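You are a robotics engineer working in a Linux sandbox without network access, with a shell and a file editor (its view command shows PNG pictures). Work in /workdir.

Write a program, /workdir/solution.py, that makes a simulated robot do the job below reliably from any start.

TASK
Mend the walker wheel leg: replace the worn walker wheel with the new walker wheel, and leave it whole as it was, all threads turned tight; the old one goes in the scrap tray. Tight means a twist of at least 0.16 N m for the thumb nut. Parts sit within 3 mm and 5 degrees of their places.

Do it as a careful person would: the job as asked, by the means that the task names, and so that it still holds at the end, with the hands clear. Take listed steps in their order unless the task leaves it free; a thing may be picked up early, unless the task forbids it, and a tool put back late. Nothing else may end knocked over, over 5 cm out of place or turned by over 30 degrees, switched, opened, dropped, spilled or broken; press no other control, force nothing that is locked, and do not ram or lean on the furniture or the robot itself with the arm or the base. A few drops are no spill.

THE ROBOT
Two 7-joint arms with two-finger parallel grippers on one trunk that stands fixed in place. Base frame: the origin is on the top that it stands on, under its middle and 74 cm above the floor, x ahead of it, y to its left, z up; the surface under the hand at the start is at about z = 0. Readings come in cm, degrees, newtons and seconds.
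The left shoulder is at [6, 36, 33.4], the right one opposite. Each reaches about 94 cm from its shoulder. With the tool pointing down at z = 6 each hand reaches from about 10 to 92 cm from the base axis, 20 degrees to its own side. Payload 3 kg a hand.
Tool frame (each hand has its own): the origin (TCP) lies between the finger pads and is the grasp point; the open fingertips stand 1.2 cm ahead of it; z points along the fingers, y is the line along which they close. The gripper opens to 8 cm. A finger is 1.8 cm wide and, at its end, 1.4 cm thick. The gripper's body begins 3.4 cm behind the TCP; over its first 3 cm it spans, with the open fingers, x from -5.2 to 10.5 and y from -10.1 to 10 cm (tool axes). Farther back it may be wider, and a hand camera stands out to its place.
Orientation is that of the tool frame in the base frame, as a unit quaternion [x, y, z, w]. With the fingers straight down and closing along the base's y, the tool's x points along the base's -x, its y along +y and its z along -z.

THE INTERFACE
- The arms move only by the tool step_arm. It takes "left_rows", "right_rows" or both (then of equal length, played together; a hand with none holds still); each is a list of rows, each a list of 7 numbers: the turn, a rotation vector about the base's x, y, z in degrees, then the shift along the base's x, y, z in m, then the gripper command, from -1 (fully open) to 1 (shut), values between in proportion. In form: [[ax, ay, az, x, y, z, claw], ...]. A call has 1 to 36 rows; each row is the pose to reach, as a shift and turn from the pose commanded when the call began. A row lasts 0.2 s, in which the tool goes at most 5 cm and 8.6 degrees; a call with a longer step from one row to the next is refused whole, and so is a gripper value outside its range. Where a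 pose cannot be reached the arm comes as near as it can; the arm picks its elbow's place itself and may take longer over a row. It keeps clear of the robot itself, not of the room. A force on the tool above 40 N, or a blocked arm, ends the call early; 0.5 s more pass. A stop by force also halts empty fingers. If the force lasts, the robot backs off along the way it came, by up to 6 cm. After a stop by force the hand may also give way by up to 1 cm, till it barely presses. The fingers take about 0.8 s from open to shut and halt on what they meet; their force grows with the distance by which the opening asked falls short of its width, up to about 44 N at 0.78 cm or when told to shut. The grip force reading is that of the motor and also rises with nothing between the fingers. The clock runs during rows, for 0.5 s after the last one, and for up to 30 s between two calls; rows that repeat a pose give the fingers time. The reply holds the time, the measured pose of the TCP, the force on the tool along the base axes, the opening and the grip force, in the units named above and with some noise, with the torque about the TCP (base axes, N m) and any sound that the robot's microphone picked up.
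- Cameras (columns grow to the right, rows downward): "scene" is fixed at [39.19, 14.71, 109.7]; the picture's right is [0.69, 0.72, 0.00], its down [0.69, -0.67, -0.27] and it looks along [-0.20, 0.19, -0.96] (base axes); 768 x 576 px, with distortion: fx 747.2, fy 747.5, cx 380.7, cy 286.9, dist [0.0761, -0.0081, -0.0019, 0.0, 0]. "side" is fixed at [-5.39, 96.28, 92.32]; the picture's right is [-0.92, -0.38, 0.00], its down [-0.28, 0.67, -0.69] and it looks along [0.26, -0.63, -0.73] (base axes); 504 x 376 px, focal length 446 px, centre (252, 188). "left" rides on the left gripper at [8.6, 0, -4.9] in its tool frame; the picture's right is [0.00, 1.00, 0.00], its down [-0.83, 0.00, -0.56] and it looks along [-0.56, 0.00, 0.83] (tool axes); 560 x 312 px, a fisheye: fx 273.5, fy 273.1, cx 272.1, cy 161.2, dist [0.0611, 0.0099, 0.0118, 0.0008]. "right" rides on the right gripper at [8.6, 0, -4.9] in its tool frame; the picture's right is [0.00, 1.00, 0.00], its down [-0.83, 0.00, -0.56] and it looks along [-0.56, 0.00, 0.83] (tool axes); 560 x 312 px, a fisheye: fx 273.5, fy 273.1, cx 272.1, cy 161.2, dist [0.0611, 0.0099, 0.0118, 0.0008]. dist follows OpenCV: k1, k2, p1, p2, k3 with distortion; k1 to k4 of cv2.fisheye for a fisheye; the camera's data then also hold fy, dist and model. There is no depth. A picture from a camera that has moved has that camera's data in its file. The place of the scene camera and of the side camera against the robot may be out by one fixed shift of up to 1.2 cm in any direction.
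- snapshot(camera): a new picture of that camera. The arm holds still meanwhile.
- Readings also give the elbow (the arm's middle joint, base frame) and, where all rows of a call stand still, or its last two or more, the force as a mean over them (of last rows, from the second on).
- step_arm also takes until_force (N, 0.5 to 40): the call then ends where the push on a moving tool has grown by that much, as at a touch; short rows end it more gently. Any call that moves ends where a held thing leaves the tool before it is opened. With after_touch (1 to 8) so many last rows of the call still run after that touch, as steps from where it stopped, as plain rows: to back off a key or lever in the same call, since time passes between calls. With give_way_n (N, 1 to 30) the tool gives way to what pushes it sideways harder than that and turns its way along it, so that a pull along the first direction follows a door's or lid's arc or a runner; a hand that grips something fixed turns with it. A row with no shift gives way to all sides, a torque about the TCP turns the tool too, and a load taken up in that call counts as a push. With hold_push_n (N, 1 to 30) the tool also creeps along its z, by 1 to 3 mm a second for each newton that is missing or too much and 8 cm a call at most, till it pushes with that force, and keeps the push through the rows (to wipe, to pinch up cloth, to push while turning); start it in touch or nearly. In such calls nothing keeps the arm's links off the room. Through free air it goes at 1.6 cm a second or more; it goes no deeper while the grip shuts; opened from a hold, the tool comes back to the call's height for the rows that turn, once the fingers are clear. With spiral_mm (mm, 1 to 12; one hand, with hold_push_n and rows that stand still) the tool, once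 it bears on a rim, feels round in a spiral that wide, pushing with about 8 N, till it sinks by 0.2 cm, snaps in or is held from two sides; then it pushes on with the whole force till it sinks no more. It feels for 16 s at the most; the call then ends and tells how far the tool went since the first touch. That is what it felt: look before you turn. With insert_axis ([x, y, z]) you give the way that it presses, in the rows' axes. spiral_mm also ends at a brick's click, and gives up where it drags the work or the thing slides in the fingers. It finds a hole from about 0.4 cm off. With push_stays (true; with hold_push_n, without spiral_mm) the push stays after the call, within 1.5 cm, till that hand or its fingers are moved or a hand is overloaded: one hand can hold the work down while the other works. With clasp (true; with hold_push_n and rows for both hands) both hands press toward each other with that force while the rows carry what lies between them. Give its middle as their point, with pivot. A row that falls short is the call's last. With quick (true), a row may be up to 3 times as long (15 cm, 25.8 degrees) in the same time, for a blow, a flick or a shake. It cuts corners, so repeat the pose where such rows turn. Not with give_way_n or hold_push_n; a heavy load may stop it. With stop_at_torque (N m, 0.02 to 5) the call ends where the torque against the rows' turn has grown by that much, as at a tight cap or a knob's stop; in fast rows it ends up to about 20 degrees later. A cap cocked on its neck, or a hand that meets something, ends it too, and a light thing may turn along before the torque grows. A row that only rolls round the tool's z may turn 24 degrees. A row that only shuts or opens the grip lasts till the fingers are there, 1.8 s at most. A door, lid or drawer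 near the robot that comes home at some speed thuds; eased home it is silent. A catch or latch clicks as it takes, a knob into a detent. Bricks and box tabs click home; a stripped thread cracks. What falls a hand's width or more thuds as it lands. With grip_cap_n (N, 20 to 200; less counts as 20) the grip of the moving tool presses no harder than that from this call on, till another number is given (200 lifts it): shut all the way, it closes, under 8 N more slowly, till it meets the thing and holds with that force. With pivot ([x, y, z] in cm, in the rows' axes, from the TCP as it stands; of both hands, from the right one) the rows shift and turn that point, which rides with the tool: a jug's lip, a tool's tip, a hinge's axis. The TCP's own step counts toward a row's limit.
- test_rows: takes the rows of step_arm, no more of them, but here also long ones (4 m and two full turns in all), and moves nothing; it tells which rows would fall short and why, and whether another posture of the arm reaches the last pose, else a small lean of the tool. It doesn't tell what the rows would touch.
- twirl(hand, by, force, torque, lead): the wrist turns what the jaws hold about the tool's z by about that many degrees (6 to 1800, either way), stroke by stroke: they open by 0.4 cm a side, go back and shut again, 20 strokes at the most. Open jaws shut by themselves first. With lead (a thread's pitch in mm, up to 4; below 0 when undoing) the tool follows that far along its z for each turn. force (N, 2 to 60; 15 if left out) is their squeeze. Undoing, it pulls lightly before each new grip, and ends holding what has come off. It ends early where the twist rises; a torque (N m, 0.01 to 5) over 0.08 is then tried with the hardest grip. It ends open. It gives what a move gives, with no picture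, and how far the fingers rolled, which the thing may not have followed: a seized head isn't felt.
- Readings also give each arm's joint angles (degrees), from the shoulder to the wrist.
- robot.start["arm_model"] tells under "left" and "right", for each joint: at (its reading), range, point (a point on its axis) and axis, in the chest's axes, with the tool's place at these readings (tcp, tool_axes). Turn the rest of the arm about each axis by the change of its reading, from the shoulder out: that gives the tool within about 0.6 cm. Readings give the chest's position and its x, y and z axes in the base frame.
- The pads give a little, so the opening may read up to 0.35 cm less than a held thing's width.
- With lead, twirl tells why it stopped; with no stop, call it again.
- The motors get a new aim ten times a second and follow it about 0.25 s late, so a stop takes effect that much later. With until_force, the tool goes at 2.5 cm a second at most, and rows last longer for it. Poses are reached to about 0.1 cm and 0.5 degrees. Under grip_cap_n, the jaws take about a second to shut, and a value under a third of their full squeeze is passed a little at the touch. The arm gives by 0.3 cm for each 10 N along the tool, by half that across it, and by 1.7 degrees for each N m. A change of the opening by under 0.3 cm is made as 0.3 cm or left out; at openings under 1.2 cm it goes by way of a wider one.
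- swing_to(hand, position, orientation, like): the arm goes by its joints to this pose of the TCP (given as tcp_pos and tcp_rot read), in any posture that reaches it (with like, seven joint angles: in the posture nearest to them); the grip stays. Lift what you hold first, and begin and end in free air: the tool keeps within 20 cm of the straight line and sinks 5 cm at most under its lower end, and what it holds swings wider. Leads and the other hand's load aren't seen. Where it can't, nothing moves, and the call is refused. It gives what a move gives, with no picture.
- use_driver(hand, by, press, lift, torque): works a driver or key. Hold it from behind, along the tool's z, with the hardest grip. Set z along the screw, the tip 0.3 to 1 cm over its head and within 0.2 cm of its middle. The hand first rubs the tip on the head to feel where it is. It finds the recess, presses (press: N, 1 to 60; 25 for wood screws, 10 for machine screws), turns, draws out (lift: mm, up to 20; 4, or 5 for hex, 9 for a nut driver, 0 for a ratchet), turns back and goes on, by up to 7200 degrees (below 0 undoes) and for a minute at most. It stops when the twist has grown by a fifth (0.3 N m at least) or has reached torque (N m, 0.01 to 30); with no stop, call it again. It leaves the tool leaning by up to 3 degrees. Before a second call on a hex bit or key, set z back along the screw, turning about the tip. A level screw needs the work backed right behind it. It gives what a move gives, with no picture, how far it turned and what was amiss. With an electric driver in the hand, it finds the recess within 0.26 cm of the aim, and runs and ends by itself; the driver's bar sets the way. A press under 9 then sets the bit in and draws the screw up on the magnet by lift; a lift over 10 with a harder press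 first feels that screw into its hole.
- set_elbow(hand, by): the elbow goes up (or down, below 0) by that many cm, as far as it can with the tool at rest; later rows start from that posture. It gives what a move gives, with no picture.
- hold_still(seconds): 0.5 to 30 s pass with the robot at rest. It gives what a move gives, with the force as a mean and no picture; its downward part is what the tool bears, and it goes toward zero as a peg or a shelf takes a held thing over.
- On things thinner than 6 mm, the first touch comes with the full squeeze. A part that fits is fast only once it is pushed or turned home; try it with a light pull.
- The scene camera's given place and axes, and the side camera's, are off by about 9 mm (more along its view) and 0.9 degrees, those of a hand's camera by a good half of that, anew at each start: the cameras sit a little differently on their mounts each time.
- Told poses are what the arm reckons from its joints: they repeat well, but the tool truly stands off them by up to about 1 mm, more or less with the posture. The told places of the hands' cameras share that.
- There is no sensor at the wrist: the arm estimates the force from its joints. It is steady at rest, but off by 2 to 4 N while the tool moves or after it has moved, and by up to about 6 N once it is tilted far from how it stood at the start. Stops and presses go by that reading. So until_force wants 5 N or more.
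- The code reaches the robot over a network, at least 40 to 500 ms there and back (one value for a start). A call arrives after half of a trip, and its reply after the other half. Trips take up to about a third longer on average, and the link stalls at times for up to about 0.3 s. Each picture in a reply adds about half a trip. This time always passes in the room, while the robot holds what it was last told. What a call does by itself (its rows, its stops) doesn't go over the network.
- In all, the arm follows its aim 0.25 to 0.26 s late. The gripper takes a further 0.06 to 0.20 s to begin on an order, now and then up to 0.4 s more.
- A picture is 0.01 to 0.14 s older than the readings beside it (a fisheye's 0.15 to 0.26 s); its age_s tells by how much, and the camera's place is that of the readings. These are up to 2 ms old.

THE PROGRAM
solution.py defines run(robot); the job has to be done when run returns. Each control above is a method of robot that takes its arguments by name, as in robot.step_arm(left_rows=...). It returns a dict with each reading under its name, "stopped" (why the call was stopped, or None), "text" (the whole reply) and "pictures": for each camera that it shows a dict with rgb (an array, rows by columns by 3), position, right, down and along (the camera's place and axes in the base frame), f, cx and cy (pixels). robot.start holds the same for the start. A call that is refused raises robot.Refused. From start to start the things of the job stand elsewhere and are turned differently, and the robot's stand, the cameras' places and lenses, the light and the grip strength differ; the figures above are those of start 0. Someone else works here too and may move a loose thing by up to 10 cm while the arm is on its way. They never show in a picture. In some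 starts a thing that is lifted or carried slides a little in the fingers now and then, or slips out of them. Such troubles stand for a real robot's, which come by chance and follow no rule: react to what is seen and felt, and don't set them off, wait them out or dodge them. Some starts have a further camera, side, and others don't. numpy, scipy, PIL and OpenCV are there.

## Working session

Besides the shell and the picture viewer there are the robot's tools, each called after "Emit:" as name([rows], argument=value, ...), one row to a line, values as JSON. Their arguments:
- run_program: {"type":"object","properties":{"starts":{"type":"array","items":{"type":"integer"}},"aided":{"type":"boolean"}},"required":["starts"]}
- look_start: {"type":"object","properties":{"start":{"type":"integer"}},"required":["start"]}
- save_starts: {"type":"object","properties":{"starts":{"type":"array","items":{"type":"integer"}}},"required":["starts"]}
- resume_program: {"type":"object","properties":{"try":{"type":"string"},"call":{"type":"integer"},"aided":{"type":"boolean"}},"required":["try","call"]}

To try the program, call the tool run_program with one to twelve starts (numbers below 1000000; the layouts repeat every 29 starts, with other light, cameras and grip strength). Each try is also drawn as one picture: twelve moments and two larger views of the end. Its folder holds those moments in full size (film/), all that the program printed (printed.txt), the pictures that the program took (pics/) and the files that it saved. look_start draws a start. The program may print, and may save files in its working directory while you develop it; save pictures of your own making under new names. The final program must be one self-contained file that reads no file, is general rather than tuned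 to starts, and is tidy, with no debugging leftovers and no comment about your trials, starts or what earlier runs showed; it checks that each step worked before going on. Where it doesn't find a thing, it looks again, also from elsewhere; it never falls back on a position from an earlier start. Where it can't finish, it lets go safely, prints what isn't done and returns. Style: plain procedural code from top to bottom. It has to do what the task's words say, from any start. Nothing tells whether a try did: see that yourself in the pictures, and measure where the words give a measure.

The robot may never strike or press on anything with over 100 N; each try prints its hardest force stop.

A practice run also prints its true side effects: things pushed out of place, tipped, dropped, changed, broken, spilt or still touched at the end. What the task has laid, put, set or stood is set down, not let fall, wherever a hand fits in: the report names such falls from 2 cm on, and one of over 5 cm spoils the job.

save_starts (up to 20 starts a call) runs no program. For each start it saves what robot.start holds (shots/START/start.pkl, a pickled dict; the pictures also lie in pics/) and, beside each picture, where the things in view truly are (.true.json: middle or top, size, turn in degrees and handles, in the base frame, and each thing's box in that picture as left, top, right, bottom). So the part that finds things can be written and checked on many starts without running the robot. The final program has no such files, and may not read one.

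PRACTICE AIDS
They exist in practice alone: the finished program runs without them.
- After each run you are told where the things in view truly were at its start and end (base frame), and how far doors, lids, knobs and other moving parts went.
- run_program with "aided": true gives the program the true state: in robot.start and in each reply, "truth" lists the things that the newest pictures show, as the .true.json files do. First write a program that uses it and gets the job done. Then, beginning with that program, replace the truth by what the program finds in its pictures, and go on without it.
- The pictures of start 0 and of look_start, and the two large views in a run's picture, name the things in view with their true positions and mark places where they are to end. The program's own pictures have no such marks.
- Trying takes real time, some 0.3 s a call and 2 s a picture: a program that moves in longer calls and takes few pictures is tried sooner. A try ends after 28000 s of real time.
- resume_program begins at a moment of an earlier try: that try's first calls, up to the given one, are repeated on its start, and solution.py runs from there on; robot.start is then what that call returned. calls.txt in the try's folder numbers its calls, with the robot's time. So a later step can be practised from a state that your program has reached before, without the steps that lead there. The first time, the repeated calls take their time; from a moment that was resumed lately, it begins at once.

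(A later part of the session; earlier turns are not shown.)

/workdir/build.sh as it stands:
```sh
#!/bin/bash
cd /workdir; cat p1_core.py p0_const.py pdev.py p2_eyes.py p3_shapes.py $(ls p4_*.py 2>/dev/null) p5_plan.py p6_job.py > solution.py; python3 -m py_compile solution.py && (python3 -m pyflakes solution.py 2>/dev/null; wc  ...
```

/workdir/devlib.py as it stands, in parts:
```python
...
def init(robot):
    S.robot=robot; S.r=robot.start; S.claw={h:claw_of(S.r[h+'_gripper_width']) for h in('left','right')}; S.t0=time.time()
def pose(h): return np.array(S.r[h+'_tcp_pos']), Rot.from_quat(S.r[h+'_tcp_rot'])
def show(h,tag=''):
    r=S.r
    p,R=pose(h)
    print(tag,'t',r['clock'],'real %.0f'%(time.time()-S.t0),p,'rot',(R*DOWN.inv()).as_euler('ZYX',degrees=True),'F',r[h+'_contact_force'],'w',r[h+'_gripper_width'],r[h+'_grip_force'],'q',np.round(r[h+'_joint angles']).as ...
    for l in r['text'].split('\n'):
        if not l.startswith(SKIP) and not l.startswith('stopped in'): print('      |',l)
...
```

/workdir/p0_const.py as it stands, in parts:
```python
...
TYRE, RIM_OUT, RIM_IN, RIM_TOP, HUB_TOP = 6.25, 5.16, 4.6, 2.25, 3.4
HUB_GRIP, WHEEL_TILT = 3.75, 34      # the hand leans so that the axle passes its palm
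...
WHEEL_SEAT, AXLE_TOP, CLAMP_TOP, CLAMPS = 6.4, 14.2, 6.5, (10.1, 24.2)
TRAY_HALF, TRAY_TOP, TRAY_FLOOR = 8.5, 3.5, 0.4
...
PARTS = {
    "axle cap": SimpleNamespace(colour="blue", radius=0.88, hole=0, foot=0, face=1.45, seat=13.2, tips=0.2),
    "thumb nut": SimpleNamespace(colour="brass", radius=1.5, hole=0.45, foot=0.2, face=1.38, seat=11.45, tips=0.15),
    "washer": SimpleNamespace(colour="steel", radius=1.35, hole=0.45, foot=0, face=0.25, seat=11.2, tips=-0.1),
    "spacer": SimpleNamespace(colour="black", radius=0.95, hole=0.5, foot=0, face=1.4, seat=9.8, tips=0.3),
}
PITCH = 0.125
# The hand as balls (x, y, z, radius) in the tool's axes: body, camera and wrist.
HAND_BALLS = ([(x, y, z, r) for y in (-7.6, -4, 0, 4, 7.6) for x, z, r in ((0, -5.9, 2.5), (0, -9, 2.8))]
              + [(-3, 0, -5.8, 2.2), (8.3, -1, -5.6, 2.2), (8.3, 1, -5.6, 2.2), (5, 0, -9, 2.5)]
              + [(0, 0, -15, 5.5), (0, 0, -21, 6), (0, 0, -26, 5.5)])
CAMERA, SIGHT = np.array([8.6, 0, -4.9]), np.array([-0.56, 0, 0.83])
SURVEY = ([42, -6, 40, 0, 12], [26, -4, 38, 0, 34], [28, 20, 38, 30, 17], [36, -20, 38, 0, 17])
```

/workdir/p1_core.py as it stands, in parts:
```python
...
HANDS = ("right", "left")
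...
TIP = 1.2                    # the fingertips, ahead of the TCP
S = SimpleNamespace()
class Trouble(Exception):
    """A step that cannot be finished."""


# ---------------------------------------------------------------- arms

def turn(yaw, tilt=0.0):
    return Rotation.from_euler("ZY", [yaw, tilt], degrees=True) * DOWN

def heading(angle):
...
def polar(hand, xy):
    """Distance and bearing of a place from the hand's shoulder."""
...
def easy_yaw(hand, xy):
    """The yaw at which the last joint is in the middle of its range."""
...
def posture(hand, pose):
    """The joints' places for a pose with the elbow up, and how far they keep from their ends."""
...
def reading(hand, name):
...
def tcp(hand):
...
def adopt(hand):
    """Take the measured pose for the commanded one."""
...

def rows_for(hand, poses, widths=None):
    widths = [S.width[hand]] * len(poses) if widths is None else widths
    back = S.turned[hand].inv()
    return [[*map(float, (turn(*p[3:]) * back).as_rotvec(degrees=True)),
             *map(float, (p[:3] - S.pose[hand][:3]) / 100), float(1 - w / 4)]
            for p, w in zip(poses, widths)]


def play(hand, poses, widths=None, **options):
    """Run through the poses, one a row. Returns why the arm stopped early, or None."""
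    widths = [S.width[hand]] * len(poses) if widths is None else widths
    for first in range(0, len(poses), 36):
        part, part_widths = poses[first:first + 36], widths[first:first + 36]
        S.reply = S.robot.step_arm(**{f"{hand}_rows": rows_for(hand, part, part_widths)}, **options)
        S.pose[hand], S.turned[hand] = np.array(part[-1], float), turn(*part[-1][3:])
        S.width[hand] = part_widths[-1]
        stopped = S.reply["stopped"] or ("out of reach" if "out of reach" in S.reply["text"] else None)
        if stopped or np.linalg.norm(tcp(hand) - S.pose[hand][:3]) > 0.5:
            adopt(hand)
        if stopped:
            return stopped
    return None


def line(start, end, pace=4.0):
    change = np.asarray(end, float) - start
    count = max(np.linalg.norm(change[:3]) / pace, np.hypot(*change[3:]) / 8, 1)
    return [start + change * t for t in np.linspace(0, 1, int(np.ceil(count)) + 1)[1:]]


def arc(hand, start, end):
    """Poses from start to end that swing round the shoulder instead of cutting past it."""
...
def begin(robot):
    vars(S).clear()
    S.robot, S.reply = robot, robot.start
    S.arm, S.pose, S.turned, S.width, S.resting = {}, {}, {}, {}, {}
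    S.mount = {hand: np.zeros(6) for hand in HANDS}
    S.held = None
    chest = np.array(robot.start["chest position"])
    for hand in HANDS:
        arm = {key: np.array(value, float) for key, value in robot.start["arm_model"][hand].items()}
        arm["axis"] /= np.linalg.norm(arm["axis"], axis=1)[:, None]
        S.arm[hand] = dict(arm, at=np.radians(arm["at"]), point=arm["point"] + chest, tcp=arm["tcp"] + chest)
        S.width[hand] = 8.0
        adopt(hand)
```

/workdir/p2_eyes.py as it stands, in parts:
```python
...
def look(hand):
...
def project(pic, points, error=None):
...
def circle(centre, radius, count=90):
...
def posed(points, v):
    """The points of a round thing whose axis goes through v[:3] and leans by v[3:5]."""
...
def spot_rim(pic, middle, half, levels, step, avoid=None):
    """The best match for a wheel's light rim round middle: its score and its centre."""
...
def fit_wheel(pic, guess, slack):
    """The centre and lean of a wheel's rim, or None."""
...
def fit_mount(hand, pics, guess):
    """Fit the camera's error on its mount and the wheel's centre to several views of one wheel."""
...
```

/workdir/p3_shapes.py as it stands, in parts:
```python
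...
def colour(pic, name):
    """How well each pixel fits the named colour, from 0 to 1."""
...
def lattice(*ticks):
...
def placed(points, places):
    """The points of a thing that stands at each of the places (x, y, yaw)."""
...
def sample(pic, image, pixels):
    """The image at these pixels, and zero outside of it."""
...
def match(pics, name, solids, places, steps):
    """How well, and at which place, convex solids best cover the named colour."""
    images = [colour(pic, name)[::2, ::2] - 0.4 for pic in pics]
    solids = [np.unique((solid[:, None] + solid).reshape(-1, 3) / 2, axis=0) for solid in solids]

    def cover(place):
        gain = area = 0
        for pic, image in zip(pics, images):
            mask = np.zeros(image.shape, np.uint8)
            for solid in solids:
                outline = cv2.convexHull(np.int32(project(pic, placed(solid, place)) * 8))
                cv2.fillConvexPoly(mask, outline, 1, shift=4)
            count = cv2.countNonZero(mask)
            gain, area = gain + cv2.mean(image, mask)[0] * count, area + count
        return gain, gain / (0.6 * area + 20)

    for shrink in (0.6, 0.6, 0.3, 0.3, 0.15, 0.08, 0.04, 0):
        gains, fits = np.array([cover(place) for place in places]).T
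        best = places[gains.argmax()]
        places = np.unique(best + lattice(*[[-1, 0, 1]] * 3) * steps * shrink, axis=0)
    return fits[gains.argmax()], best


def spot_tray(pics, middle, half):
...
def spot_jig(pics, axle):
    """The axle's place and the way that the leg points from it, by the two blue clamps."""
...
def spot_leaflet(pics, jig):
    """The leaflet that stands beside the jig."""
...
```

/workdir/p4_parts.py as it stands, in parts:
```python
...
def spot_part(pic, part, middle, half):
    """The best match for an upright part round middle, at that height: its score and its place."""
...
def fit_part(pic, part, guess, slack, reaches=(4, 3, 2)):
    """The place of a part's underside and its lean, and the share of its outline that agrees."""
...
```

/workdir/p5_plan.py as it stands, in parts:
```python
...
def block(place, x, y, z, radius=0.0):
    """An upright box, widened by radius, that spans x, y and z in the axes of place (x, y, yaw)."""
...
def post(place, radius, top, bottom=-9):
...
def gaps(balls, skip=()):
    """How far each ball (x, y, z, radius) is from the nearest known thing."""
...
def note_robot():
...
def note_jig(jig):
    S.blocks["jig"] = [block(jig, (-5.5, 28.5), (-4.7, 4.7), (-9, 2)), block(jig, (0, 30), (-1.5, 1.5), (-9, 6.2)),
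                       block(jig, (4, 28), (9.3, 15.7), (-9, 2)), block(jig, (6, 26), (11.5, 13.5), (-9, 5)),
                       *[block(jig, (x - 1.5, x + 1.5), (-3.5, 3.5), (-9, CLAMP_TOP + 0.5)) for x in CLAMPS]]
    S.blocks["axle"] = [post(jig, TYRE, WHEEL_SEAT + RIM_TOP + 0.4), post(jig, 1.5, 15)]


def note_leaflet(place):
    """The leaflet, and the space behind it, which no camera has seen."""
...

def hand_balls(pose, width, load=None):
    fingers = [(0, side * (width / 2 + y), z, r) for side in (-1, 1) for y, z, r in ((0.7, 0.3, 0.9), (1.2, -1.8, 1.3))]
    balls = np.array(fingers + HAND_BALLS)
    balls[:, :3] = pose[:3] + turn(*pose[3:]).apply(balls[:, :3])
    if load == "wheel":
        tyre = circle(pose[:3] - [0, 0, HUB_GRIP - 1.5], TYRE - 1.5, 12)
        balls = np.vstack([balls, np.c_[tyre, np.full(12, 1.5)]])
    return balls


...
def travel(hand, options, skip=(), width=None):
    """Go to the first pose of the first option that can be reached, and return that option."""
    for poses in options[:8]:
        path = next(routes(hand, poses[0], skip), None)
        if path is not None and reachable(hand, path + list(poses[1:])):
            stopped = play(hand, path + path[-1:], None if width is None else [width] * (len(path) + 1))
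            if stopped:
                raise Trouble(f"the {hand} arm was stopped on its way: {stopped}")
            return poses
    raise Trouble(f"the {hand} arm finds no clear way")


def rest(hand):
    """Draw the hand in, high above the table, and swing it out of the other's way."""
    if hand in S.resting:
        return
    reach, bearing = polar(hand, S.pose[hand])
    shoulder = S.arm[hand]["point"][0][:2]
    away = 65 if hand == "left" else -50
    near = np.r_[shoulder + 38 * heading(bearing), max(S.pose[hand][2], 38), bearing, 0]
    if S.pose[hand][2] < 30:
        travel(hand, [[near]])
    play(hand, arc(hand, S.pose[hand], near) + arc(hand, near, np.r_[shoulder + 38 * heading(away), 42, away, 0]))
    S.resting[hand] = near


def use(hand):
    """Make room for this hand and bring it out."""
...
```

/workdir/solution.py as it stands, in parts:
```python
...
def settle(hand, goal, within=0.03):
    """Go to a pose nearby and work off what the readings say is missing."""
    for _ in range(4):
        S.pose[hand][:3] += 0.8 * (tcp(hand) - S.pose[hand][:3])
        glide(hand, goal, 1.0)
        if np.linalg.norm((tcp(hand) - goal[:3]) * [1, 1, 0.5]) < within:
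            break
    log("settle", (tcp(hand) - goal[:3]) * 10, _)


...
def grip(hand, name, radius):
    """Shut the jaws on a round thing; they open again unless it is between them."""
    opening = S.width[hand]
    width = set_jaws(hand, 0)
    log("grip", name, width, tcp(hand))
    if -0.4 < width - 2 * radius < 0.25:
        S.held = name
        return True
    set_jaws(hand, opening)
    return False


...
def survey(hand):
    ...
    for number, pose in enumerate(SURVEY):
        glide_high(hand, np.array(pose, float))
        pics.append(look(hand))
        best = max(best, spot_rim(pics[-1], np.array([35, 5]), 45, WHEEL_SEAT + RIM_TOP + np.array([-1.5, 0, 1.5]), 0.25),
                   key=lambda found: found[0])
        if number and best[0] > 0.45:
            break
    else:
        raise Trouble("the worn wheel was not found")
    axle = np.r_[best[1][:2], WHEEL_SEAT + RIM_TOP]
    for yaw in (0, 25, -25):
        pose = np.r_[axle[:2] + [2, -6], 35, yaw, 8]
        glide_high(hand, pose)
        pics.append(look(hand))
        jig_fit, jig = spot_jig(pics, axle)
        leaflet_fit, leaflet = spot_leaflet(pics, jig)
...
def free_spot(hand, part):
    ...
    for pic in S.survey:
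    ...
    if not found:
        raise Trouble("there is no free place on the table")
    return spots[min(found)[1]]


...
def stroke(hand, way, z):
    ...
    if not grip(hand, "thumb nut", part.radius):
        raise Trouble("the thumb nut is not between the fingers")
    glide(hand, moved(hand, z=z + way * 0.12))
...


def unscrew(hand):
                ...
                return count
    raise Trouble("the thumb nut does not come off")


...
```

View /workdir/v/m1.png

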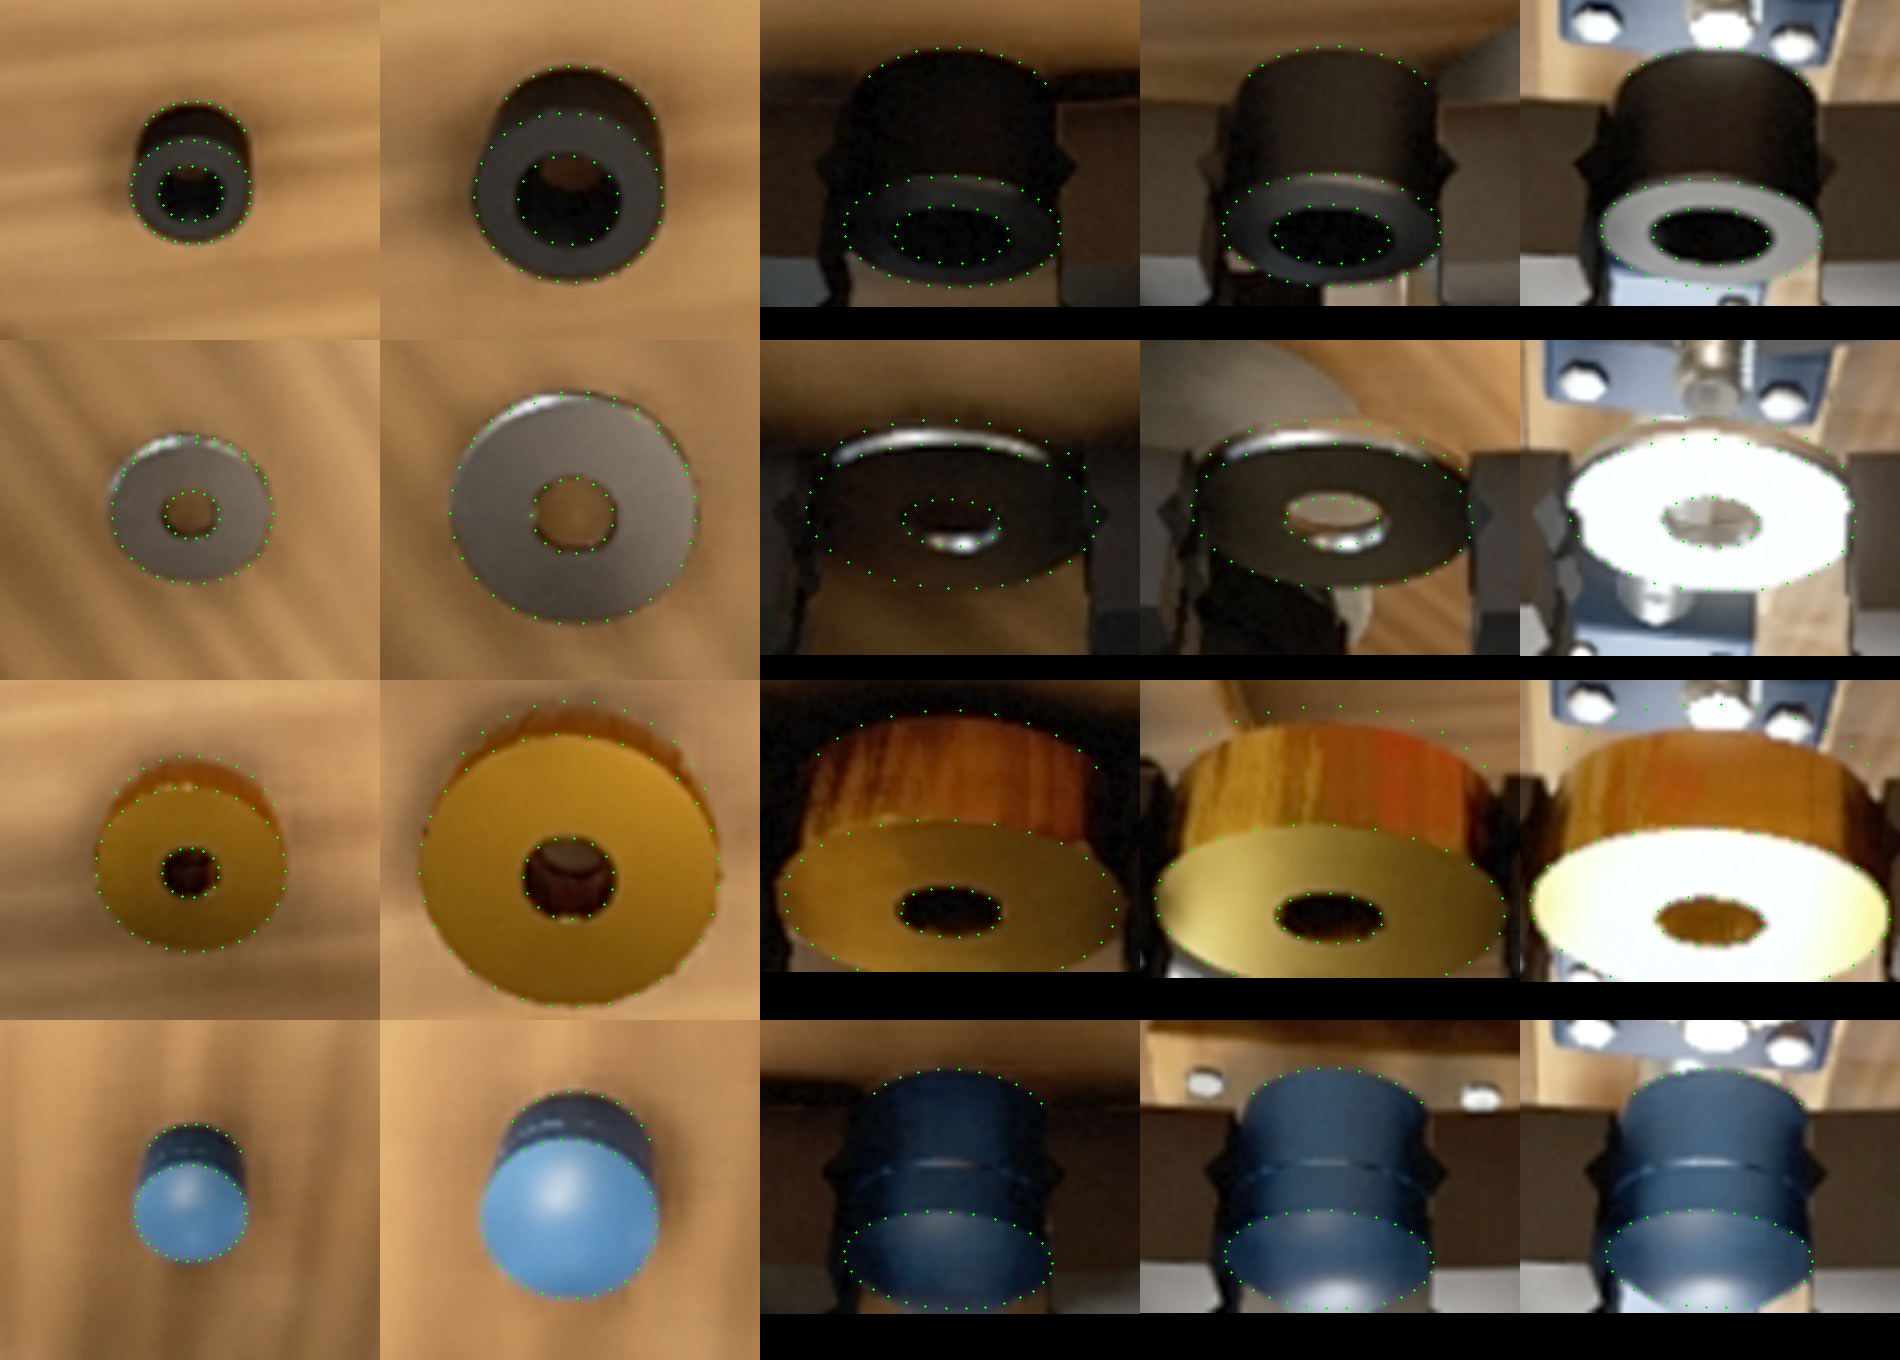

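```bash
cd /workdir; python3 - <<'E'
s=open('p1_core.py').read()
s=s.replace('''    """A step that cannot be finished."""
''','''    """A step that cannot be finished."""


class Slipped(Exception):
    """The held thing has left the fingers."""
''')
i=s.index('def rows_for'); j=s.index('def line(')
s=s[:i]+'''def rows_for(hand, poses, widths):
    rows, last = [], np.zeros(3)
    for pose, width in zip(poses, widths):
        twist = (turn(*pose[3:]) * S.turned[hand].inv()).as_rotvec(degrees=True)
        other_way = twist * (1 - 360 / max(np.linalg.norm(twist), 1e-9))
        last = min(twist, other_way, key=lambda vector: np.linalg.norm(vector - last))
        rows.append([*map(float, last), *map(float, (pose[:3] - S.pose[hand][:3]) / 100), float(1 - width / 4)])
    return rows


def play(hand, poses, width=None, **options):
    """Run through the poses, one a row. Returns why the arm stopped early, or None."""
    if width is not None:
        S.width[hand] = width
    for first in range(0, len(poses), 36):
        part = poses[first:first + 36]
        S.reply = S.robot.step_arm(**{f"{hand}_rows": rows_for(hand, part, [S.width[hand]] * 36)}, **options)
        S.pose[hand], S.turned[hand] = np.array(part[-1], float), turn(*part[-1][3:])
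        stopped = S.reply["stopped"] or ("out of reach" if "out of reach" in S.reply["text"] else None)
        if stopped or np.linalg.norm(tcp(hand) - S.pose[hand][:3]) > 0.5:
            adopt(hand)
        if stopped and "as much as was asked" not in stopped or "heard" in S.reply["text"]:
            log("STOP", stopped, [l for l in S.reply["text"].split("\\n") if not l.startswith(("left_", "right_", "chest", "clock", "stopped"))], tcp(hand), reading(hand, "gripper_width"))
        if S.held and reading(hand, "gripper_width") < S.held_width - 0.6:
            log("SLIP", S.held, tcp(hand))
            S.place[S.held], S.held = tcp(hand) * [1, 1, 0], None
            raise Slipped
        if stopped:
            return stopped
    return None


'''+s[j:]
s=s.replace("    S.held = None\n","    S.held, S.place, S.calibrated = None, {}, set()\n")
open('p1_core.py','w').write(s)

s=open('p5_plan.py').read()
i=s.index('def hand_balls'); j=s.index('def rest(')
s=s[:i]+'''def hand_balls(pose, width):
    fingers = [(0, side * (width / 2 + y), z, r) for side in (-1, 1) for y, z, r in ((0.7, 0.3, 0.9), (1.2, -1.8, 1.3))]
    balls = np.array(fingers + HAND_BALLS)
    balls[:, :3] = pose[:3] + turn(*pose[3:]).apply(balls[:, :3])
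    if S.held in WHEELS:
        tyre = circle(pose[:3] - [0, 0, HUB_GRIP - 1.5], TYRE - 1.5, 12)
        balls = np.vstack([balls, np.c_[tyre, np.full(12, 1.5)]])
    return balls


def room(hand, poses, skip=(), width=5.0):
    """The least gap between the arm and the things, and the least margin of its joints, over the poses."""
    poses = np.array(poses, float)
    gap = gaps(np.vstack([hand_balls(pose, width) for pose in poses]), skip).min()
    margin = np.inf if gap > 0 else -1
    for pose in poses:
        if margin < 0:
            break
        points, spare = posture(hand, pose)
        forearm = np.c_[points[4] + np.outer([0, 0.3, 0.6], points[3] - points[4]), [7.5, 8, 7]]
        gap, margin = min(gap, gaps(forearm, [*skip, "robot"]).min()), min(margin, spare)
    return gap, margin


def yaws(hand, xy, step=10):
    return easy_yaw(hand, xy) + np.arange(-150, 151, step)


def merit(hand, poses, skip=(), width=5.0):
    """How roomy and easy the poses are for the arm; below zero if it cannot take them."""
    gap, margin = room(hand, poses, skip, width)
    if gap < 0.5 or margin < 4:
        return -1
    return 1 + min(gap, 4) + min(margin, 25) / 10 - np.linalg.norm(poses[0] - S.pose[hand]) / 300


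def ranked(hand, options, skip=(), width=5.0, least=0):
    """Those options (lists of poses) that the arm can take, the best first."""
    options = [np.array(poses, float) for poses in options]
    merits = np.array([merit(hand, poses, skip, width) for poses in options])
    return [options[i] for i in np.argsort(-merits) if merits[i] > least]


def ways(hand, start, goal):
    """Ways between two poses, the low and plain ones first: up, round the shoulder and down."""
    lowest = max(start[2], goal[2])
    shoulder, bearing = S.arm[hand]["point"][0][:2], (polar(hand, start)[1] + polar(hand, goal)[1]) / 2
    for z in lowest + np.arange(0, max(42 - lowest, 1), 3.5):
        first, last = np.r_[start[:2], z, start[3:]], np.r_[goal[:2], z, goal[3:]]
        yield [first, last]
        for reach in (48, 38, 58):
            xy = shoulder + reach * heading(bearing)
            middle = [np.r_[xy, first[2:]], np.r_[xy, last[2:]]]
            yield [first, np.mean(middle, 0), last]
            yield from ([first, *middle, last], [*middle, last], [first, *middle])


def route(hand, goal, skip, width):
    """The first path to the goal that keeps well clear, or else the clearest one."""
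    start = S.pose[hand]
    need, best = min(2.5, room(hand, [start, goal], skip, width)[0] - 0.3), (0.3, None)
    for way in ways(hand, start, goal):
        stops = [start, *way, goal]
        path = [pose for a, b in zip(stops, stops[1:]) if abs(b - a).max() > 0.01 for pose in arc(hand, a, b)] + [goal]
        if gaps(np.vstack([hand_balls(pose, width) for pose in path]), skip).min() > min(need, best[0]):
            gap, margin = room(hand, path, skip, width)
            if margin > 2 and gap > need:
                return path
            if margin > 2 and gap > best[0]:
                best = (gap, path)
    return best[1]


def reachable(hand, path):
    picks = np.unique(np.linspace(0, len(path) - 1, 36).round().astype(int))
    rows = rows_for(hand, [path[i] for i in picks], [S.width[hand]] * 36)
    try:
        text = S.robot.test_rows(**{f"{hand}_rows": rows})["text"]
    except S.robot.Refused as e:
        log("TEST refused", e)
        return False
    if "fall short" in text:
        log("TEST", text[:250], path[-1])
    return "fall short" not in text


def travel(hand, options, skip=(), width=None):
    """Go to the first pose of the first option that can be reached, and return that option."""
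    for poses in options[:12]:
        path = route(hand, poses[0], skip, max(S.width[hand], width or 3))
        if path and reachable(hand, path + list(poses[1:])) and not play(hand, path, width):
            return poses
    raise Trouble(f"the {hand} arm finds no clear way")


'''+s[j:]
open('p5_plan.py','w').write(s)

s=open('p3_shapes.py').read()
s=s.replace("images = [colour(pic, name)[::2, ::2] - 0.4 for pic in pics]","images = [((colour(pic, name) - 0.4) * pic.get(\"open\", 1))[::2, ::2].astype(np.float32) for pic in pics]")
open('p3_shapes.py','w').write(s)
s=open('p0_const.py').read()
s=s.replace("hole=0.45, foot=0.2, face=1.38, seat=11.45","hole=0.45, foot=0.35, face=1.38, seat=11.5").replace("radius=0.95, hole=0.5,","radius=0.96, hole=0.52,")
s=s.replace("PITCH = 0.125\n","PITCH, THREAD_TOP = 0.125, 12.28     # the nut leaves its thread with its underside at THREAD_TOP\nSTROKE, TORQUE = 270, 0.28\nWHEELS = WORN, NEW = \"worn wheel\", \"new wheel\"\n")
open('p0_const.py','w').write(s)
E
cat > pdev.py <<'E'


def log(*a):
    np.set_printoptions(precision=2, suppress=True, linewidth=200)
    with open("log.txt", "a") as f:
        print("%4.0f" % S.reply["clock"], *[round(float(x), 2) if isinstance(x, (float, np.floating)) else x for x in a], file=f)
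E
cat > p6_job.py <<'E'

# ---------------------------------------------------------------- small moves

def moved(hand, **changes):
    pose = S.pose[hand].copy()
    for name, value in changes.items():
        pose[{"xy": slice(0, 2), "z": 2, "yaw": 3, "tilt": 4}[name]] = value
    return pose


def glide(hand, goal, pace=2.0, **options):
    return play(hand, line(S.pose[hand], goal, pace) + [goal], **options)


def rise(hand, z, pace=2.0):
    glide(hand, moved(hand, z=max(z, S.pose[hand][2])), pace)


def feel(hand, z, force=5, pace=0.15):
    """Go straight to the height z, or as far as a touch allows; tells whether there was one."""
    for _ in range(5):
        before = tcp(hand)[2]
        if not play(hand, line(S.pose[hand], moved(hand, z=z), pace), until_force=force):
            return False
        if abs(tcp(hand)[2] - before) < 0.12:
            break
    return True


def settle(hand, goal, within=0.04):
    """Go to a pose nearby and work off what the readings say is missing."""
    for _ in range(4):
        S.pose[hand][:3] += 0.8 * (tcp(hand) - S.pose[hand][:3])
        glide(hand, goal, 1.5)
        if np.linalg.norm((tcp(hand) - goal[:3]) * [1, 1, 0.5]) < within:
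            break


def let_go(hand, width):
    S.held = None
    play(hand, [S.pose[hand]] * 2, width)


def grip(hand, name, radius):
    """Shut the jaws on a round thing; they open again unless it is between them."""
    opening = S.width[hand]
    play(hand, [S.pose[hand]] * 2, 0)
    width = reading(hand, "gripper_width")
    log("grip", name, width, tcp(hand))
    if abs(width - 2 * radius) > 0.35:
        let_go(hand, opening)
        return False
    S.held, S.held_width = name, width
    return True


# ---------------------------------------------------------------- finding the things

def views(hand, target, distance):
    """Poses from which the hand camera sees the target at that distance, past a held wheel too."""
    tilts, sides = ([WHEEL_TILT], (-18, 18)) if S.held in WHEELS else ([WHEEL_TILT, 20], [0])
    options = [[np.r_[target - turn(yaw, tilt).apply(CAMERA + distance * SIGHT + [0, side, 0]), yaw, tilt]]
               for yaw in yaws(hand, target, 30) for tilt in tilts for side in sides]
    return ranked(hand, options, width=8, least=3)


def search(hand, name, distance, spot):
    """Look for a thing where it was last, and then all round; spot(pic, middle) gives its place or None."""
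    last = np.r_[S.place[name][:2], 0]
    for middle in [last, last, *circle(last, 15, 5), *circle(last, 32, 8)]:
        options = [poses for poses in views(hand, middle, distance) or views(hand, middle, distance + 12)
                   if abs(poses[0] - S.pose[hand]).max() > 8]
        try:
            travel(hand, options, width=None if S.held else 8)
        except Trouble:
            continue
        place = spot(look(hand), middle)
        log("search", name, middle, place)
        if place is not None:
            S.place[name] = place
            return note(name)
    raise Trouble(f"the {name} was not found")


def note(name):
    """Mark a loose thing's place as taken."""
    place = S.place[name]
    if name == "tray":
        S.blocks[name] = [block(place, (-TRAY_HALF, TRAY_HALF), (-TRAY_HALF, TRAY_HALF), (-9, TRAY_TOP))]
    elif name in WHEELS:
        S.blocks[name] = [post(place, TYRE, place[2] + RIM_TOP + 0.4), post(place, 1.5, place[2] + HUB_TOP)]
    else:
        S.blocks[name] = [post(place, PARTS[name].radius, place[2] + PARTS[name].face)]


def tray_in(pics, middle, half=16):
    fit, place = spot_tray(pics, middle, half)
    log("tray", fit, place)
    return place if fit > 0.35 else None


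def find_tray(hand):
    def spot(pic, middle):
        if S.held:
            hidden = np.ones(pic["rgb"].shape[:2], np.float32)
            tyre = np.vstack([circle(tcp(hand) - [0, 0, z], TYRE + 0.5) for z in (1, HUB_GRIP)])
            pic["open"] = cv2.fillConvexPoly(hidden, cv2.convexHull(np.int32(project(pic, tyre))), 0)
        return tray_in([pic], middle)

    search(hand, "tray", 30, spot)


def wheel_in(pic, name, middle, half, levels=(0,)):
    """The place of the named wheel's underside in the picture, or None."""
    other = S.place.get(WHEELS[name == WORN])
    score, at = spot_rim(pic, middle, half, RIM_TOP + np.array(levels), 0.2, other)
    log("wheel", name, score, at)
    return at - [0, 0, RIM_TOP] if score > 0.45 else None


def look_from(hand, pose):
    """A picture from a pose that lies above everything on the table."""
    pose = np.array(pose, float)
    if play(hand, arc(hand, S.pose[hand], pose) + [pose]) not in (None, "out of reach"):
        raise Trouble(f"the {hand} arm was stopped on its way")
    return look(hand)


def survey(hand):
    """Find the jig and the leaflet, learn how the camera sits, then find the tray and the new wheel."""
    pics, levels = [], WHEEL_SEAT + RIM_TOP + np.array([-1.5, 0, 1.5])
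    score, axle = 0, None
    for pose in SURVEY:
        pics.append(look_from(hand, pose))
        score, axle = max((score, axle), spot_rim(pics[-1], np.array([35, 5]), 45, levels, 0.25), key=lambda f: f[0])
        if len(pics) > 1 and score > 0.45:
            break
    else:
        raise Trouble("the worn wheel was not found")
    for yaw in (0, 25, -25):
        pics.append(look_from(hand, [axle[0] + 2, axle[1] - 6, 35, yaw, 8]))
        jig_fit, jig = spot_jig(pics, axle)
        leaflet_fit, leaflet = spot_leaflet(pics, jig)
        log("survey", score, axle, jig_fit, jig, leaflet_fit, leaflet)
        if jig_fit > 0.1 and leaflet_fit > 0.4:
            break
    else:
        raise Trouble("the jig and its leaflet were not found")
    note_jig(jig)
    note_leaflet(leaflet)
    S.place[WORN] = np.r_[axle[:2], WHEEL_SEAT]
    note(WORN)
    if not (calibrate(hand, WORN) or calibrate(hand, WORN)):
        raise Trouble("the axle could not be measured")
    S.axle, S.overview = S.place[WORN][:2], pics
    note_jig(np.r_[S.axle, jig[2]])
    wheels = [wheel_in(pic, NEW, S.axle, 45) for pic in pics]
    for name, place in (("tray", tray_in(pics, S.axle, 36)), (NEW, next((at for at in wheels if at is not None), None))):
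        S.place[name] = S.axle if place is None else place
        if place is None and name == NEW:
            search(hand, NEW, 40, lambda pic, middle: wheel_in(pic, NEW, middle, 35))
        elif place is None:
            find_tray(hand)
        note(name)


def calibrate(hand, name):
    """Look at a wheel from five sides, to learn how the camera sits and where exactly the wheel is."""
    centre = S.place[name] + [0, 0, RIM_TOP]

    def stands(yaw, back, height):
        poses = [[*centre[:2] - b * heading(yaw), centre[2] + h, yaw, tilt]
                 for b, h in ((back, height), (0, 11)) for tilt in (0, 17, WHEEL_TILT)]
        return [option for pose in poses for option in ranked(hand, [[pose]], width=8, least=3)]

    span = [yaw for yaw in yaws(hand, centre)[4:-4] if stands(yaw, 0, 11)]
    if len(span) < 3:
        return False
    if abs(span[-1] - S.pose[hand][3]) < abs(span[0] - S.pose[hand][3]):
        span.reverse()
    pics = []
    for i, (back, height) in zip(np.linspace(0, len(span) - 1, 5), ((0, 11), (5, 9.5), (0, 8.5), (-3, 12), (0, 11))):
        try:
            travel(hand, stands(span[round(i)], back, height), width=8)
        except Trouble:
            continue
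        pics.append(look(hand))
    centre = fit_mount(hand, pics, centre)
    if centre is None:
        return False
    S.place[name] = centre - [0, 0, RIM_TOP]
    S.calibrated.add(hand)
    note(name)
    return True


# ---------------------------------------------------------------- the small parts

def table_grips(hand, place, part):
    """The ways to take a part from the table upright, each as (pose to look from, pose above, pose of the grip)."""
    for lead in (4, 0):
        options = [[[*place[:2] + lead * heading(yaw), place[2] + 7.5, yaw, 0], [*place[:2], place[2] + 3.5, yaw, 0],
                    [*place[:2], place[2] + TIP, yaw, 0]] for yaw in yaws(hand, place, 20)]
        options = ranked(hand, options, width=2 * part.radius + 1.6)
        if options:
            break
    return options


def free_spots(radius):
    """Bare places on the table near the axle, the open and near ones first, with their costs."""
    ticks = np.arange(-34, 35, 2)
    spots = lattice(S.axle[0] + ticks, S.axle[1] + ticks, [0])
    patch = np.vstack([circle([0, 0, 0], (radius + 2.5) * part, 16) for part in (0.25, 0.6, 1)])
    bare = np.max([sample(pic, cv2.blur(colour(pic, "wood"), (3, 3)), project(pic, spots[:, None] + patch))
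                   for pic in S.overview], 0).min(1)
    space = gaps(np.c_[spots, np.full(len(spots), radius)])
    costs = np.linalg.norm(spots[:, :2] - S.axle, axis=1) - 2.5 * np.minimum(space, 6)
    return [(costs[i], spots[i]) for i in np.argsort(costs) if bare[i] > 0.5 and space[i] > 1.5]


def park(hand, name):
    """Set the held part down on a free place of the table."""
    part, found = PARTS[name], []
    for cost, spot in free_spots(part.radius)[:120]:
        if polar(hand, spot)[0] < 72:
            options = table_grips(hand, spot, part)
            if options:
                found.append((cost - 4 * merit(hand, options[0]) + 0.3 * abs(polar(hand, spot)[0] - 52), spot, options))
    if not found:
        raise Trouble("there is no free place on the table")
    _, spot, options = min(found, key=lambda entry: entry[0])
    travel(hand, [np.array([above + [0, 0, 4, 0, 0], low]) for _, above, low in options])
    glide(hand, moved(hand, z=TIP + 1.4))
    feel(hand, TIP - 0.4)
    let_go(hand, 2 * part.radius + 1.6)
    S.place[name] = tcp(hand) * [1, 1, 0]
    log("parked", name, tcp(hand), S.pose[hand][3])
    note(name)
    rise(hand, 7.5)


def part_in(pic, name, middle, half):
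    score, at = max((spot_part(pic, PARTS[name], np.r_[middle[:2], z], half) for z in (0,)), key=lambda f: f[0])
    log("part", name, score, at)
    return at if score > 0.55 else None


def pick_part(hand, name):
    """Take a part from the table. Returns the offset of its underside from the TCP, ahead and up, or None."""
    part = PARTS[name]
    S.blocks.pop(name, None)
    _, above, low = travel(hand, table_grips(hand, S.place[name], part), width=2 * part.radius + 1.6)
    pic = look(hand)
    at = part_in(pic, name, S.place[name], 2)
    if at is None:
        search(hand, name, 22, lambda pic, middle: part_in(pic, name, middle, 15))
        return None
    v, agree = fit_part(pic, part, at, [1, 1, 0, 0, 0])
    shift, S.place[name] = np.linalg.norm(v[:2] - low[:2]), v[:3]
    log("fit", name, v, agree, shift)
    if shift > 1:
        return None
    glide(hand, np.r_[v[:2], above[2:]])
    settle(hand, np.r_[v[:2], low[2] + 0.6, low[3:]])
    if feel(hand, low[2] - 0.4) and tcp(hand)[2] < low[2] + 0.2:
        floor = tcp(hand)[2]
        glide(hand, moved(hand, xy=v[:2], z=floor + (part.tips if part.tips > 0 else -0.03)))
        seen, agree = fit_part(look(hand), part, v[:3], [0.015, 0.015, 0.2, 0, 0], (5, 3, 2))
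        grasp = SimpleNamespace(ahead=(v[:2] - tcp(hand)[:2]) @ heading(low[3]), below=tcp(hand)[2] - floor + TIP,
                                seen_below=tcp(hand)[2] - (seen[2] if agree > 0.3 else v[2]))
        log("ref", name, floor, seen[:3] - v[:3], agree, grasp)
        if grip(hand, name, part.radius):
            rise(hand, low[2] + 6)
            return grasp
    rise(hand, low[2] + 6)
    return None


def held_offset(hand, part, grasp):
    """How far the held part looks to be off the place in the fingers that it was taken at."""
    expected = tcp(hand) + [*grasp.ahead * heading(S.pose[hand][3]), -grasp.seen_below]
    v, agree = fit_part(look(hand), part, expected, [0.2, 0.2, 0, 0, 0], (8, 5, 3, 2))
    log("held", placed([v[:3] - expected], [0, 0, -S.pose[hand][3]])[0] * 10, agree)
    return (v - np.r_[expected, 0, 0])[:2] if agree > 0.3 else None


def over_axle(hand, z, offset=0):
    return np.r_[S.axle - offset, z, easy_yaw(hand, S.axle), 0]


def on_axle(hand, name, seats):
    """Whether the part is seen on the axle with its underside at one of these heights."""
    travel(hand, [[over_axle(hand, 18)]], ["axle"], 6)
    pic = look(hand)
    score = max(spot_part(pic, PARTS[name], np.r_[S.axle, z], 0.15)[0] for z in seats)
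    log("on axle", name, score, fit_part(pic, PARTS[name], np.r_[S.axle, seats[0]], [0.02, 0.02, .3, 0, 0]))
    return score > 0.4


def roll(hand, yaw):
    count = int(abs(yaw - S.pose[hand][3]) / 23) + 1
    return play(hand, [moved(hand, yaw=y) for y in np.linspace(S.pose[hand][3], yaw, count + 1)[1:]])


def stroke(hand, way):
    """Take the nut anew and turn it by one stroke: way is 1 to undo it, -1 to do it up."""
    part, middle = PARTS["thumb nut"], easy_yaw(hand, S.axle)
    if S.held:
        let_go(hand, 2 * part.radius + 1)
    roll(hand, middle - way * STROKE / 2)
    settle(hand, moved(hand, xy=S.axle, z=S.nut + part.tips + TIP), 0.08)
    if not grip(hand, "thumb nut", part.radius):
        raise Trouble("the thumb nut is not between the fingers")
    glide(hand, moved(hand, z=S.pose[hand][2] + way * PITCH))
    roll(hand, middle + way * STROKE / 2)
    S.nut = min(S.nut + way * PITCH * STROKE / 360, THREAD_TOP)


def nut_lifts(hand):
    before = tcp(hand)[2]
    play(hand, line(S.pose[hand], moved(hand, z=before + 0.5), 0.1), until_force=11)
    log("pull", tcp(hand)[2] - before)
    return tcp(hand)[2] > before + 0.35


def unscrew(hand):
    for _ in range(14):
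        stroke(hand, 1)
        if S.nut > THREAD_TOP - PITCH and nut_lifts(hand):
            return
    raise Trouble("the thumb nut does not come off")


def screw_tight(hand):
    """Start the nut on its thread, run it down, and twist it until it will not turn any further."""
    part = PARTS["thumb nut"]
    for _ in range(4):
        S.nut = THREAD_TOP
        stroke(hand, -1)
        stroke(hand, -1)
        if not nut_lifts(hand):
            break
        feel(hand, THREAD_TOP + part.tips + TIP - 0.2, 6)
    else:
        raise Trouble("the thumb nut does not take its thread")
    while S.nut > part.seat + 1.3 * PITCH:
        stroke(hand, -1)
    let_go(hand, 2 * part.radius + 1)
    roll(hand, easy_yaw(hand, S.axle))
    for _ in range(8):
        settle(hand, moved(hand, xy=S.axle, z=part.seat + part.tips + TIP + 0.1), 0.08)
        S.reply = S.robot.twirl(hand=hand, by=540, force=20, torque=TORQUE, lead=10 * PITCH)
        adopt(hand)
        S.width[hand] = float(reading(hand, "gripper_width"))
        log("twirl", S.reply["text"].split("\n")[-3:], S.reply["stopped"], S.reply.get("fingers rolled"))
        if "twist" in S.reply["text"] and abs(S.reply["fingers rolled"]) < 20:
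            return
    raise Trouble("the thumb nut does not come tight")


def take_off(hand, name):
    """Take a small part off the axle and lay it on the table."""
    part = PARTS[name]
    for _ in range(5):
        try:
            travel(hand, [[over_axle(hand, 17)]], ["axle"], 2 * part.radius + 1.6)
            settle(hand, over_axle(hand, 16.6), 0.06)
            feel(hand, (S.nut if name == "thumb nut" else part.seat) + part.tips + TIP, 8, 0.5)
            if name == "thumb nut":
                unscrew(hand)
            elif not grip(hand, name, part.radius):
                rise(hand, 17)
                continue
            rise(hand, AXLE_TOP + TIP + 1.2, 0.5)
            return park(hand, name)
        except Slipped:
            rise(hand, 17)
            if not on_axle(hand, name, np.arange(part.seat, part.seat + 0.9, 0.2)):
                return search(hand, name, 22, lambda pic, middle: part_in(pic, name, middle, 15))
    raise Trouble(f"the {name} does not come off")


def thread_on(hand, name, grasp, doubt):
    """Lower the held part over the axle; tells whether it went down to its seat."""
    part = PARTS[name]
    top = AXLE_TOP + grasp.below
    travel(hand, [[over_axle(hand, top + 1.2)]], ["axle"])
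    offset = held_offset(hand, part, grasp)
    if offset is None or np.linalg.norm(offset) > 0.15:
        if doubt:
            return False
        offset = np.zeros(2)
    offset = offset + grasp.ahead * heading(S.pose[hand][3])
    settle(hand, over_axle(hand, top + 0.15, offset))
    start = S.pose[hand]
    play(hand, [start + [*0.08 * np.sin(np.pi * t) * heading(900 * t), -0.4 * t, 0, 0] for t in np.linspace(0, 1, 21)[1:]])
    log("helix", (tcp(hand) - start[:3]) * 10, reading(hand, "contact_force"))
    seat = THREAD_TOP if name == "thumb nut" else part.seat
    feel(hand, seat + grasp.below - 0.3, 6, 0.25)
    height = tcp(hand)[2] - grasp.below
    log("down", name, height)
    if name == "axle cap" and height < AXLE_TOP - 0.25:
        play(hand, line(S.pose[hand], moved(hand, z=seat + grasp.below - 1.2), 0.1), until_force=30)
        height = tcp(hand)[2] - grasp.below
        glide(hand, moved(hand, z=tcp(hand)[2]))
        log("pushed", height, tcp(hand)[2] - grasp.below)
    if height < seat + 0.25:
        held_offset(hand, part, grasp)
        return True
    rise(hand, top + 1.2, 0.5)
    return False


def put_on(hand, name):
    """Take a small part from the table and put it back on the axle."""
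    part, tries = PARTS[name], 0
    for _ in range(16):
        try:
            grasp = pick_part(hand, name)
            if grasp is None:
                continue
            tries += 1
            if not thread_on(hand, name, grasp, tries % 3):
                park(hand, name)
                continue
            if name == "thumb nut":
                screw_tight(hand)
            let_go(hand, 2 * part.radius + 1.2)
        except Slipped:
            let_go(hand, 2 * part.radius + 1.2)
        rise(hand, 18)
        if on_axle(hand, name, [part.seat]):
            return
        search(hand, name, 22, lambda pic, middle: part_in(pic, name, middle, 15))
    raise Trouble(f"the {name} does not go on the axle")


# ---------------------------------------------------------------- the wheels

def wheel_stands(hand, place, lift, skip):
    """The ways to hold a wheel whose underside is at place, each as poses from lift above it downward."""
    options = [[[*place[:2], place[2] + HUB_GRIP + up, yaw, WHEEL_TILT] for up in (lift, lift / 2, 0)]
               for yaw in yaws(hand, place)]
    return ranked(hand, options, skip)


def hand_for(name):
    """The hand that can best take this wheel."""
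    def worth(hand):
        options = wheel_stands(hand, S.place[name], 8.5, [name, "axle"])
        gap, margin = room(hand, options[0], [name, "axle"]) if options else (-9, 0)
        return min(gap, 2.5) + min(margin, 15) / 10 + 0.4 * (hand in S.calibrated) + 0.1 * (hand not in S.resting)

    return max(HANDS, key=worth)


def pick_wheel(name):
    """Take a wheel by its hub and lift it clear. Returns the hand that holds it."""
    for _ in range(8):
        hand = hand_for(name)
        use(hand)
        threaded = S.place[name][2] > WHEEL_SEAT - 1
        skip = [name, "axle"] if threaded else [name]
        if hand in S.calibrated or calibrate(hand, name):
            high, _, low = travel(hand, wheel_stands(hand, S.place[name], 9, skip), skip, 5)
            pic = look(hand)
            at = wheel_in(pic, name, S.place[name], 3, [S.place[name][2]])
            v = None if at is None else fit_wheel(pic, at + [0, 0, RIM_TOP], [1, 1, 1, 5, 5])
            log("fit", name, v, low)
            if v is not None:
                S.place[name] = v[:3] - [0, 0, RIM_TOP]
                note(name)
                if np.linalg.norm(S.place[name] + [0, 0, HUB_GRIP] - low[:3]) > 0.7:
                    continue
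                settle(hand, moved(hand, xy=v[:2], z=low[2] + (6 if threaded else 2.5)), 0.06)
                feel(hand, low[2], 8, 0.4)
                taken = tcp(hand)[2] < low[2] + 0.4 and grip(hand, name, 1.5)
                if taken:
                    del S.blocks[name]
                rise(hand, high[2], 1)
                if taken:
                    return hand
                continue
        find_wheel(hand, name)
    raise Trouble(f"the {name} cannot be taken")


def find_wheel(hand, name):
    def spot(pic, middle):
        return wheel_in(pic, name, middle, 22, [0, TRAY_FLOOR, 1.8, WHEEL_SEAT])

    S.blocks.pop(name, None)
    search(hand, name, 32, spot)


def held_wheel(hand):
    """The held wheel's underside from the TCP, and its lean."""
    pic = look(hand)
    guess = tcp(hand) + [0, 0, RIM_TOP - HUB_GRIP]
    score, at = spot_rim(pic, guess, 1.5, guess[2] + np.arange(-1.5, 1, 0.4), 0.1)
    v = fit_wheel(pic, at if score > 0.3 else guess, [1, 1, 1, 10, 10])
    log("held wheel", score, None if v is None else v - [*guess, 0, 0])
    return (None, None) if v is None else (posed(np.array([0, 0, -RIM_TOP]), v) - tcp(hand), v[3:])


def lay_wheel(hand, place, skip, rim=0.0):
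    """Lower the held wheel to place and let go of it there, unless it meets something on the way."""
    high, _, low = travel(hand, wheel_stands(hand, place, 8.5, skip))
    offset, _ = held_wheel(hand)
    offset = np.array([0, 0, -HUB_GRIP]) if offset is None else offset
    glide(hand, moved(hand, xy=place[:2] - offset[:2], z=place[2] + max(rim, 1.5) + 1 - offset[2]))
    feel(hand, place[2] - offset[2] - 0.6, 6, 0.25)
    down = tcp(hand)[2] + offset[2] < place[2] + 1.6
    log("laid", tcp(hand) + offset, place)
    if down:
        name = S.held
        let_go(hand, 5)
        S.place[name] = np.array(place, float)
        note(name)
    rise(hand, high[2])
    return down


def in_tray(hand):
    pic = look(hand)
    at = wheel_in(pic, WORN, S.place[WORN], 8, [TRAY_FLOOR])
    fit, tray = spot_tray([pic], S.place["tray"], 8)
    log("in tray", at, fit, tray)
    return at is not None and np.linalg.norm(at[:2] - tray[:2]) < 3.2


def scrap_worn_wheel(hand):
    find_tray(hand)
    for _ in range(5):
        try:
            hand = hand if S.held else pick_wheel(WORN)
            if not lay_wheel(hand, np.r_[S.place["tray"][:2], TRAY_FLOOR], ["tray"], TRAY_TOP):
                find_tray(hand)
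                continue
        except Slipped:
            let_go(hand, 5)
            rise(hand, 19)
            find_wheel(hand, WORN)
        if in_tray(hand):
            return
    raise Trouble("the worn wheel does not go in the tray")


def slide_on(hand):
    """Lower the held wheel over the axle; tells whether it went down to its seat."""
    seat = np.r_[S.axle, WHEEL_SEAT]
    high, _, low = travel(hand, wheel_stands(hand, seat, 9.3, ["axle"]))
    for _ in range(3):
        offset, lean = held_wheel(hand)
        if offset is None:
            return False
        nod = lean @ heading(S.pose[hand][3] + 90)
        if abs(nod) < 1.2:
            break
        if abs(S.pose[hand][4] - nod - WHEEL_TILT - 1) > 6:
            return False
        glide(hand, moved(hand, tilt=S.pose[hand][4] - nod))
    top = AXLE_TOP - offset[2]
    settle(hand, moved(hand, xy=S.axle - offset[:2], z=top + 0.3), 0.05)
    start = tcp(hand)
    if feel(hand, top - 1.5):
        log("caught", tcp(hand) - start)
        play(hand, [S.pose[hand]] * 3, hold_push_n=6, spiral_mm=4, insert_axis=[0, 0, -1])
        adopt(hand)
        log("spiral", tcp(hand) - start, S.reply["text"][-200:])
    if tcp(hand)[2] < top - 0.6:
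        feel(hand, WHEEL_SEAT - offset[2] - 0.5, 9, 0.4)
    log("seat", tcp(hand) + offset)
    if tcp(hand)[2] + offset[2] < WHEEL_SEAT + 1:
        let_go(hand, 5)
    rise(hand, high[2], 1)
    return not S.held


def mount_new_wheel():
    seat = np.r_[S.axle, WHEEL_SEAT]
    for _ in range(6):
        try:
            hand = pick_wheel(NEW)
            source = S.place[NEW]
            if not slide_on(hand):
                if not lay_wheel(hand, source, []):
                    raise Trouble("the new wheel cannot be set down")
                continue
        except Slipped:
            hand = next(hand for hand in HANDS if hand not in S.resting)
            let_go(hand, 5)
            rise(hand, 19)
        v = fit_wheel(look(hand), seat + [0, 0, RIM_TOP], [1, 1, 1, 5, 5])
        log("mounted", v)
        if v is not None and np.linalg.norm(v[:3] - seat - [0, 0, RIM_TOP]) < 0.5:
            S.place[NEW] = seat
            return note(NEW)
        find_wheel(hand, NEW)
    raise Trouble("the new wheel does not go on the axle")


def run(robot):
    begin(robot)
    note_robot()
    S.nut = PARTS["thumb nut"].seat
    hand = "right"
    try:
        use(hand)
        survey(hand)
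        for name in PARTS:
            take_off(hand, name)
        scrap_worn_wheel(hand)
        mount_new_wheel()
        use(hand)
        for name in reversed(PARTS):
            put_on(hand, name)
        rise(hand, 25)
        print("done")
    except Trouble as trouble:
        log("TROUBLE", trouble)
        print("not done:", trouble)
E
python3 - <<'E'
s=open('/workdir/p5_plan.py').read()
s=s.replace('S.blocks["axle"] = [post(jig, TYRE, WHEEL_SEAT + RIM_TOP + 0.4), post(jig, 1.5, 15)]','S.blocks["axle"] = [post(jig, 1.5, 13), post(jig, 0.9, 15)]')
open('/workdir/p5_plan.py','w').write(s)
E
./build.sh
```

```text
1297 solution.py
```

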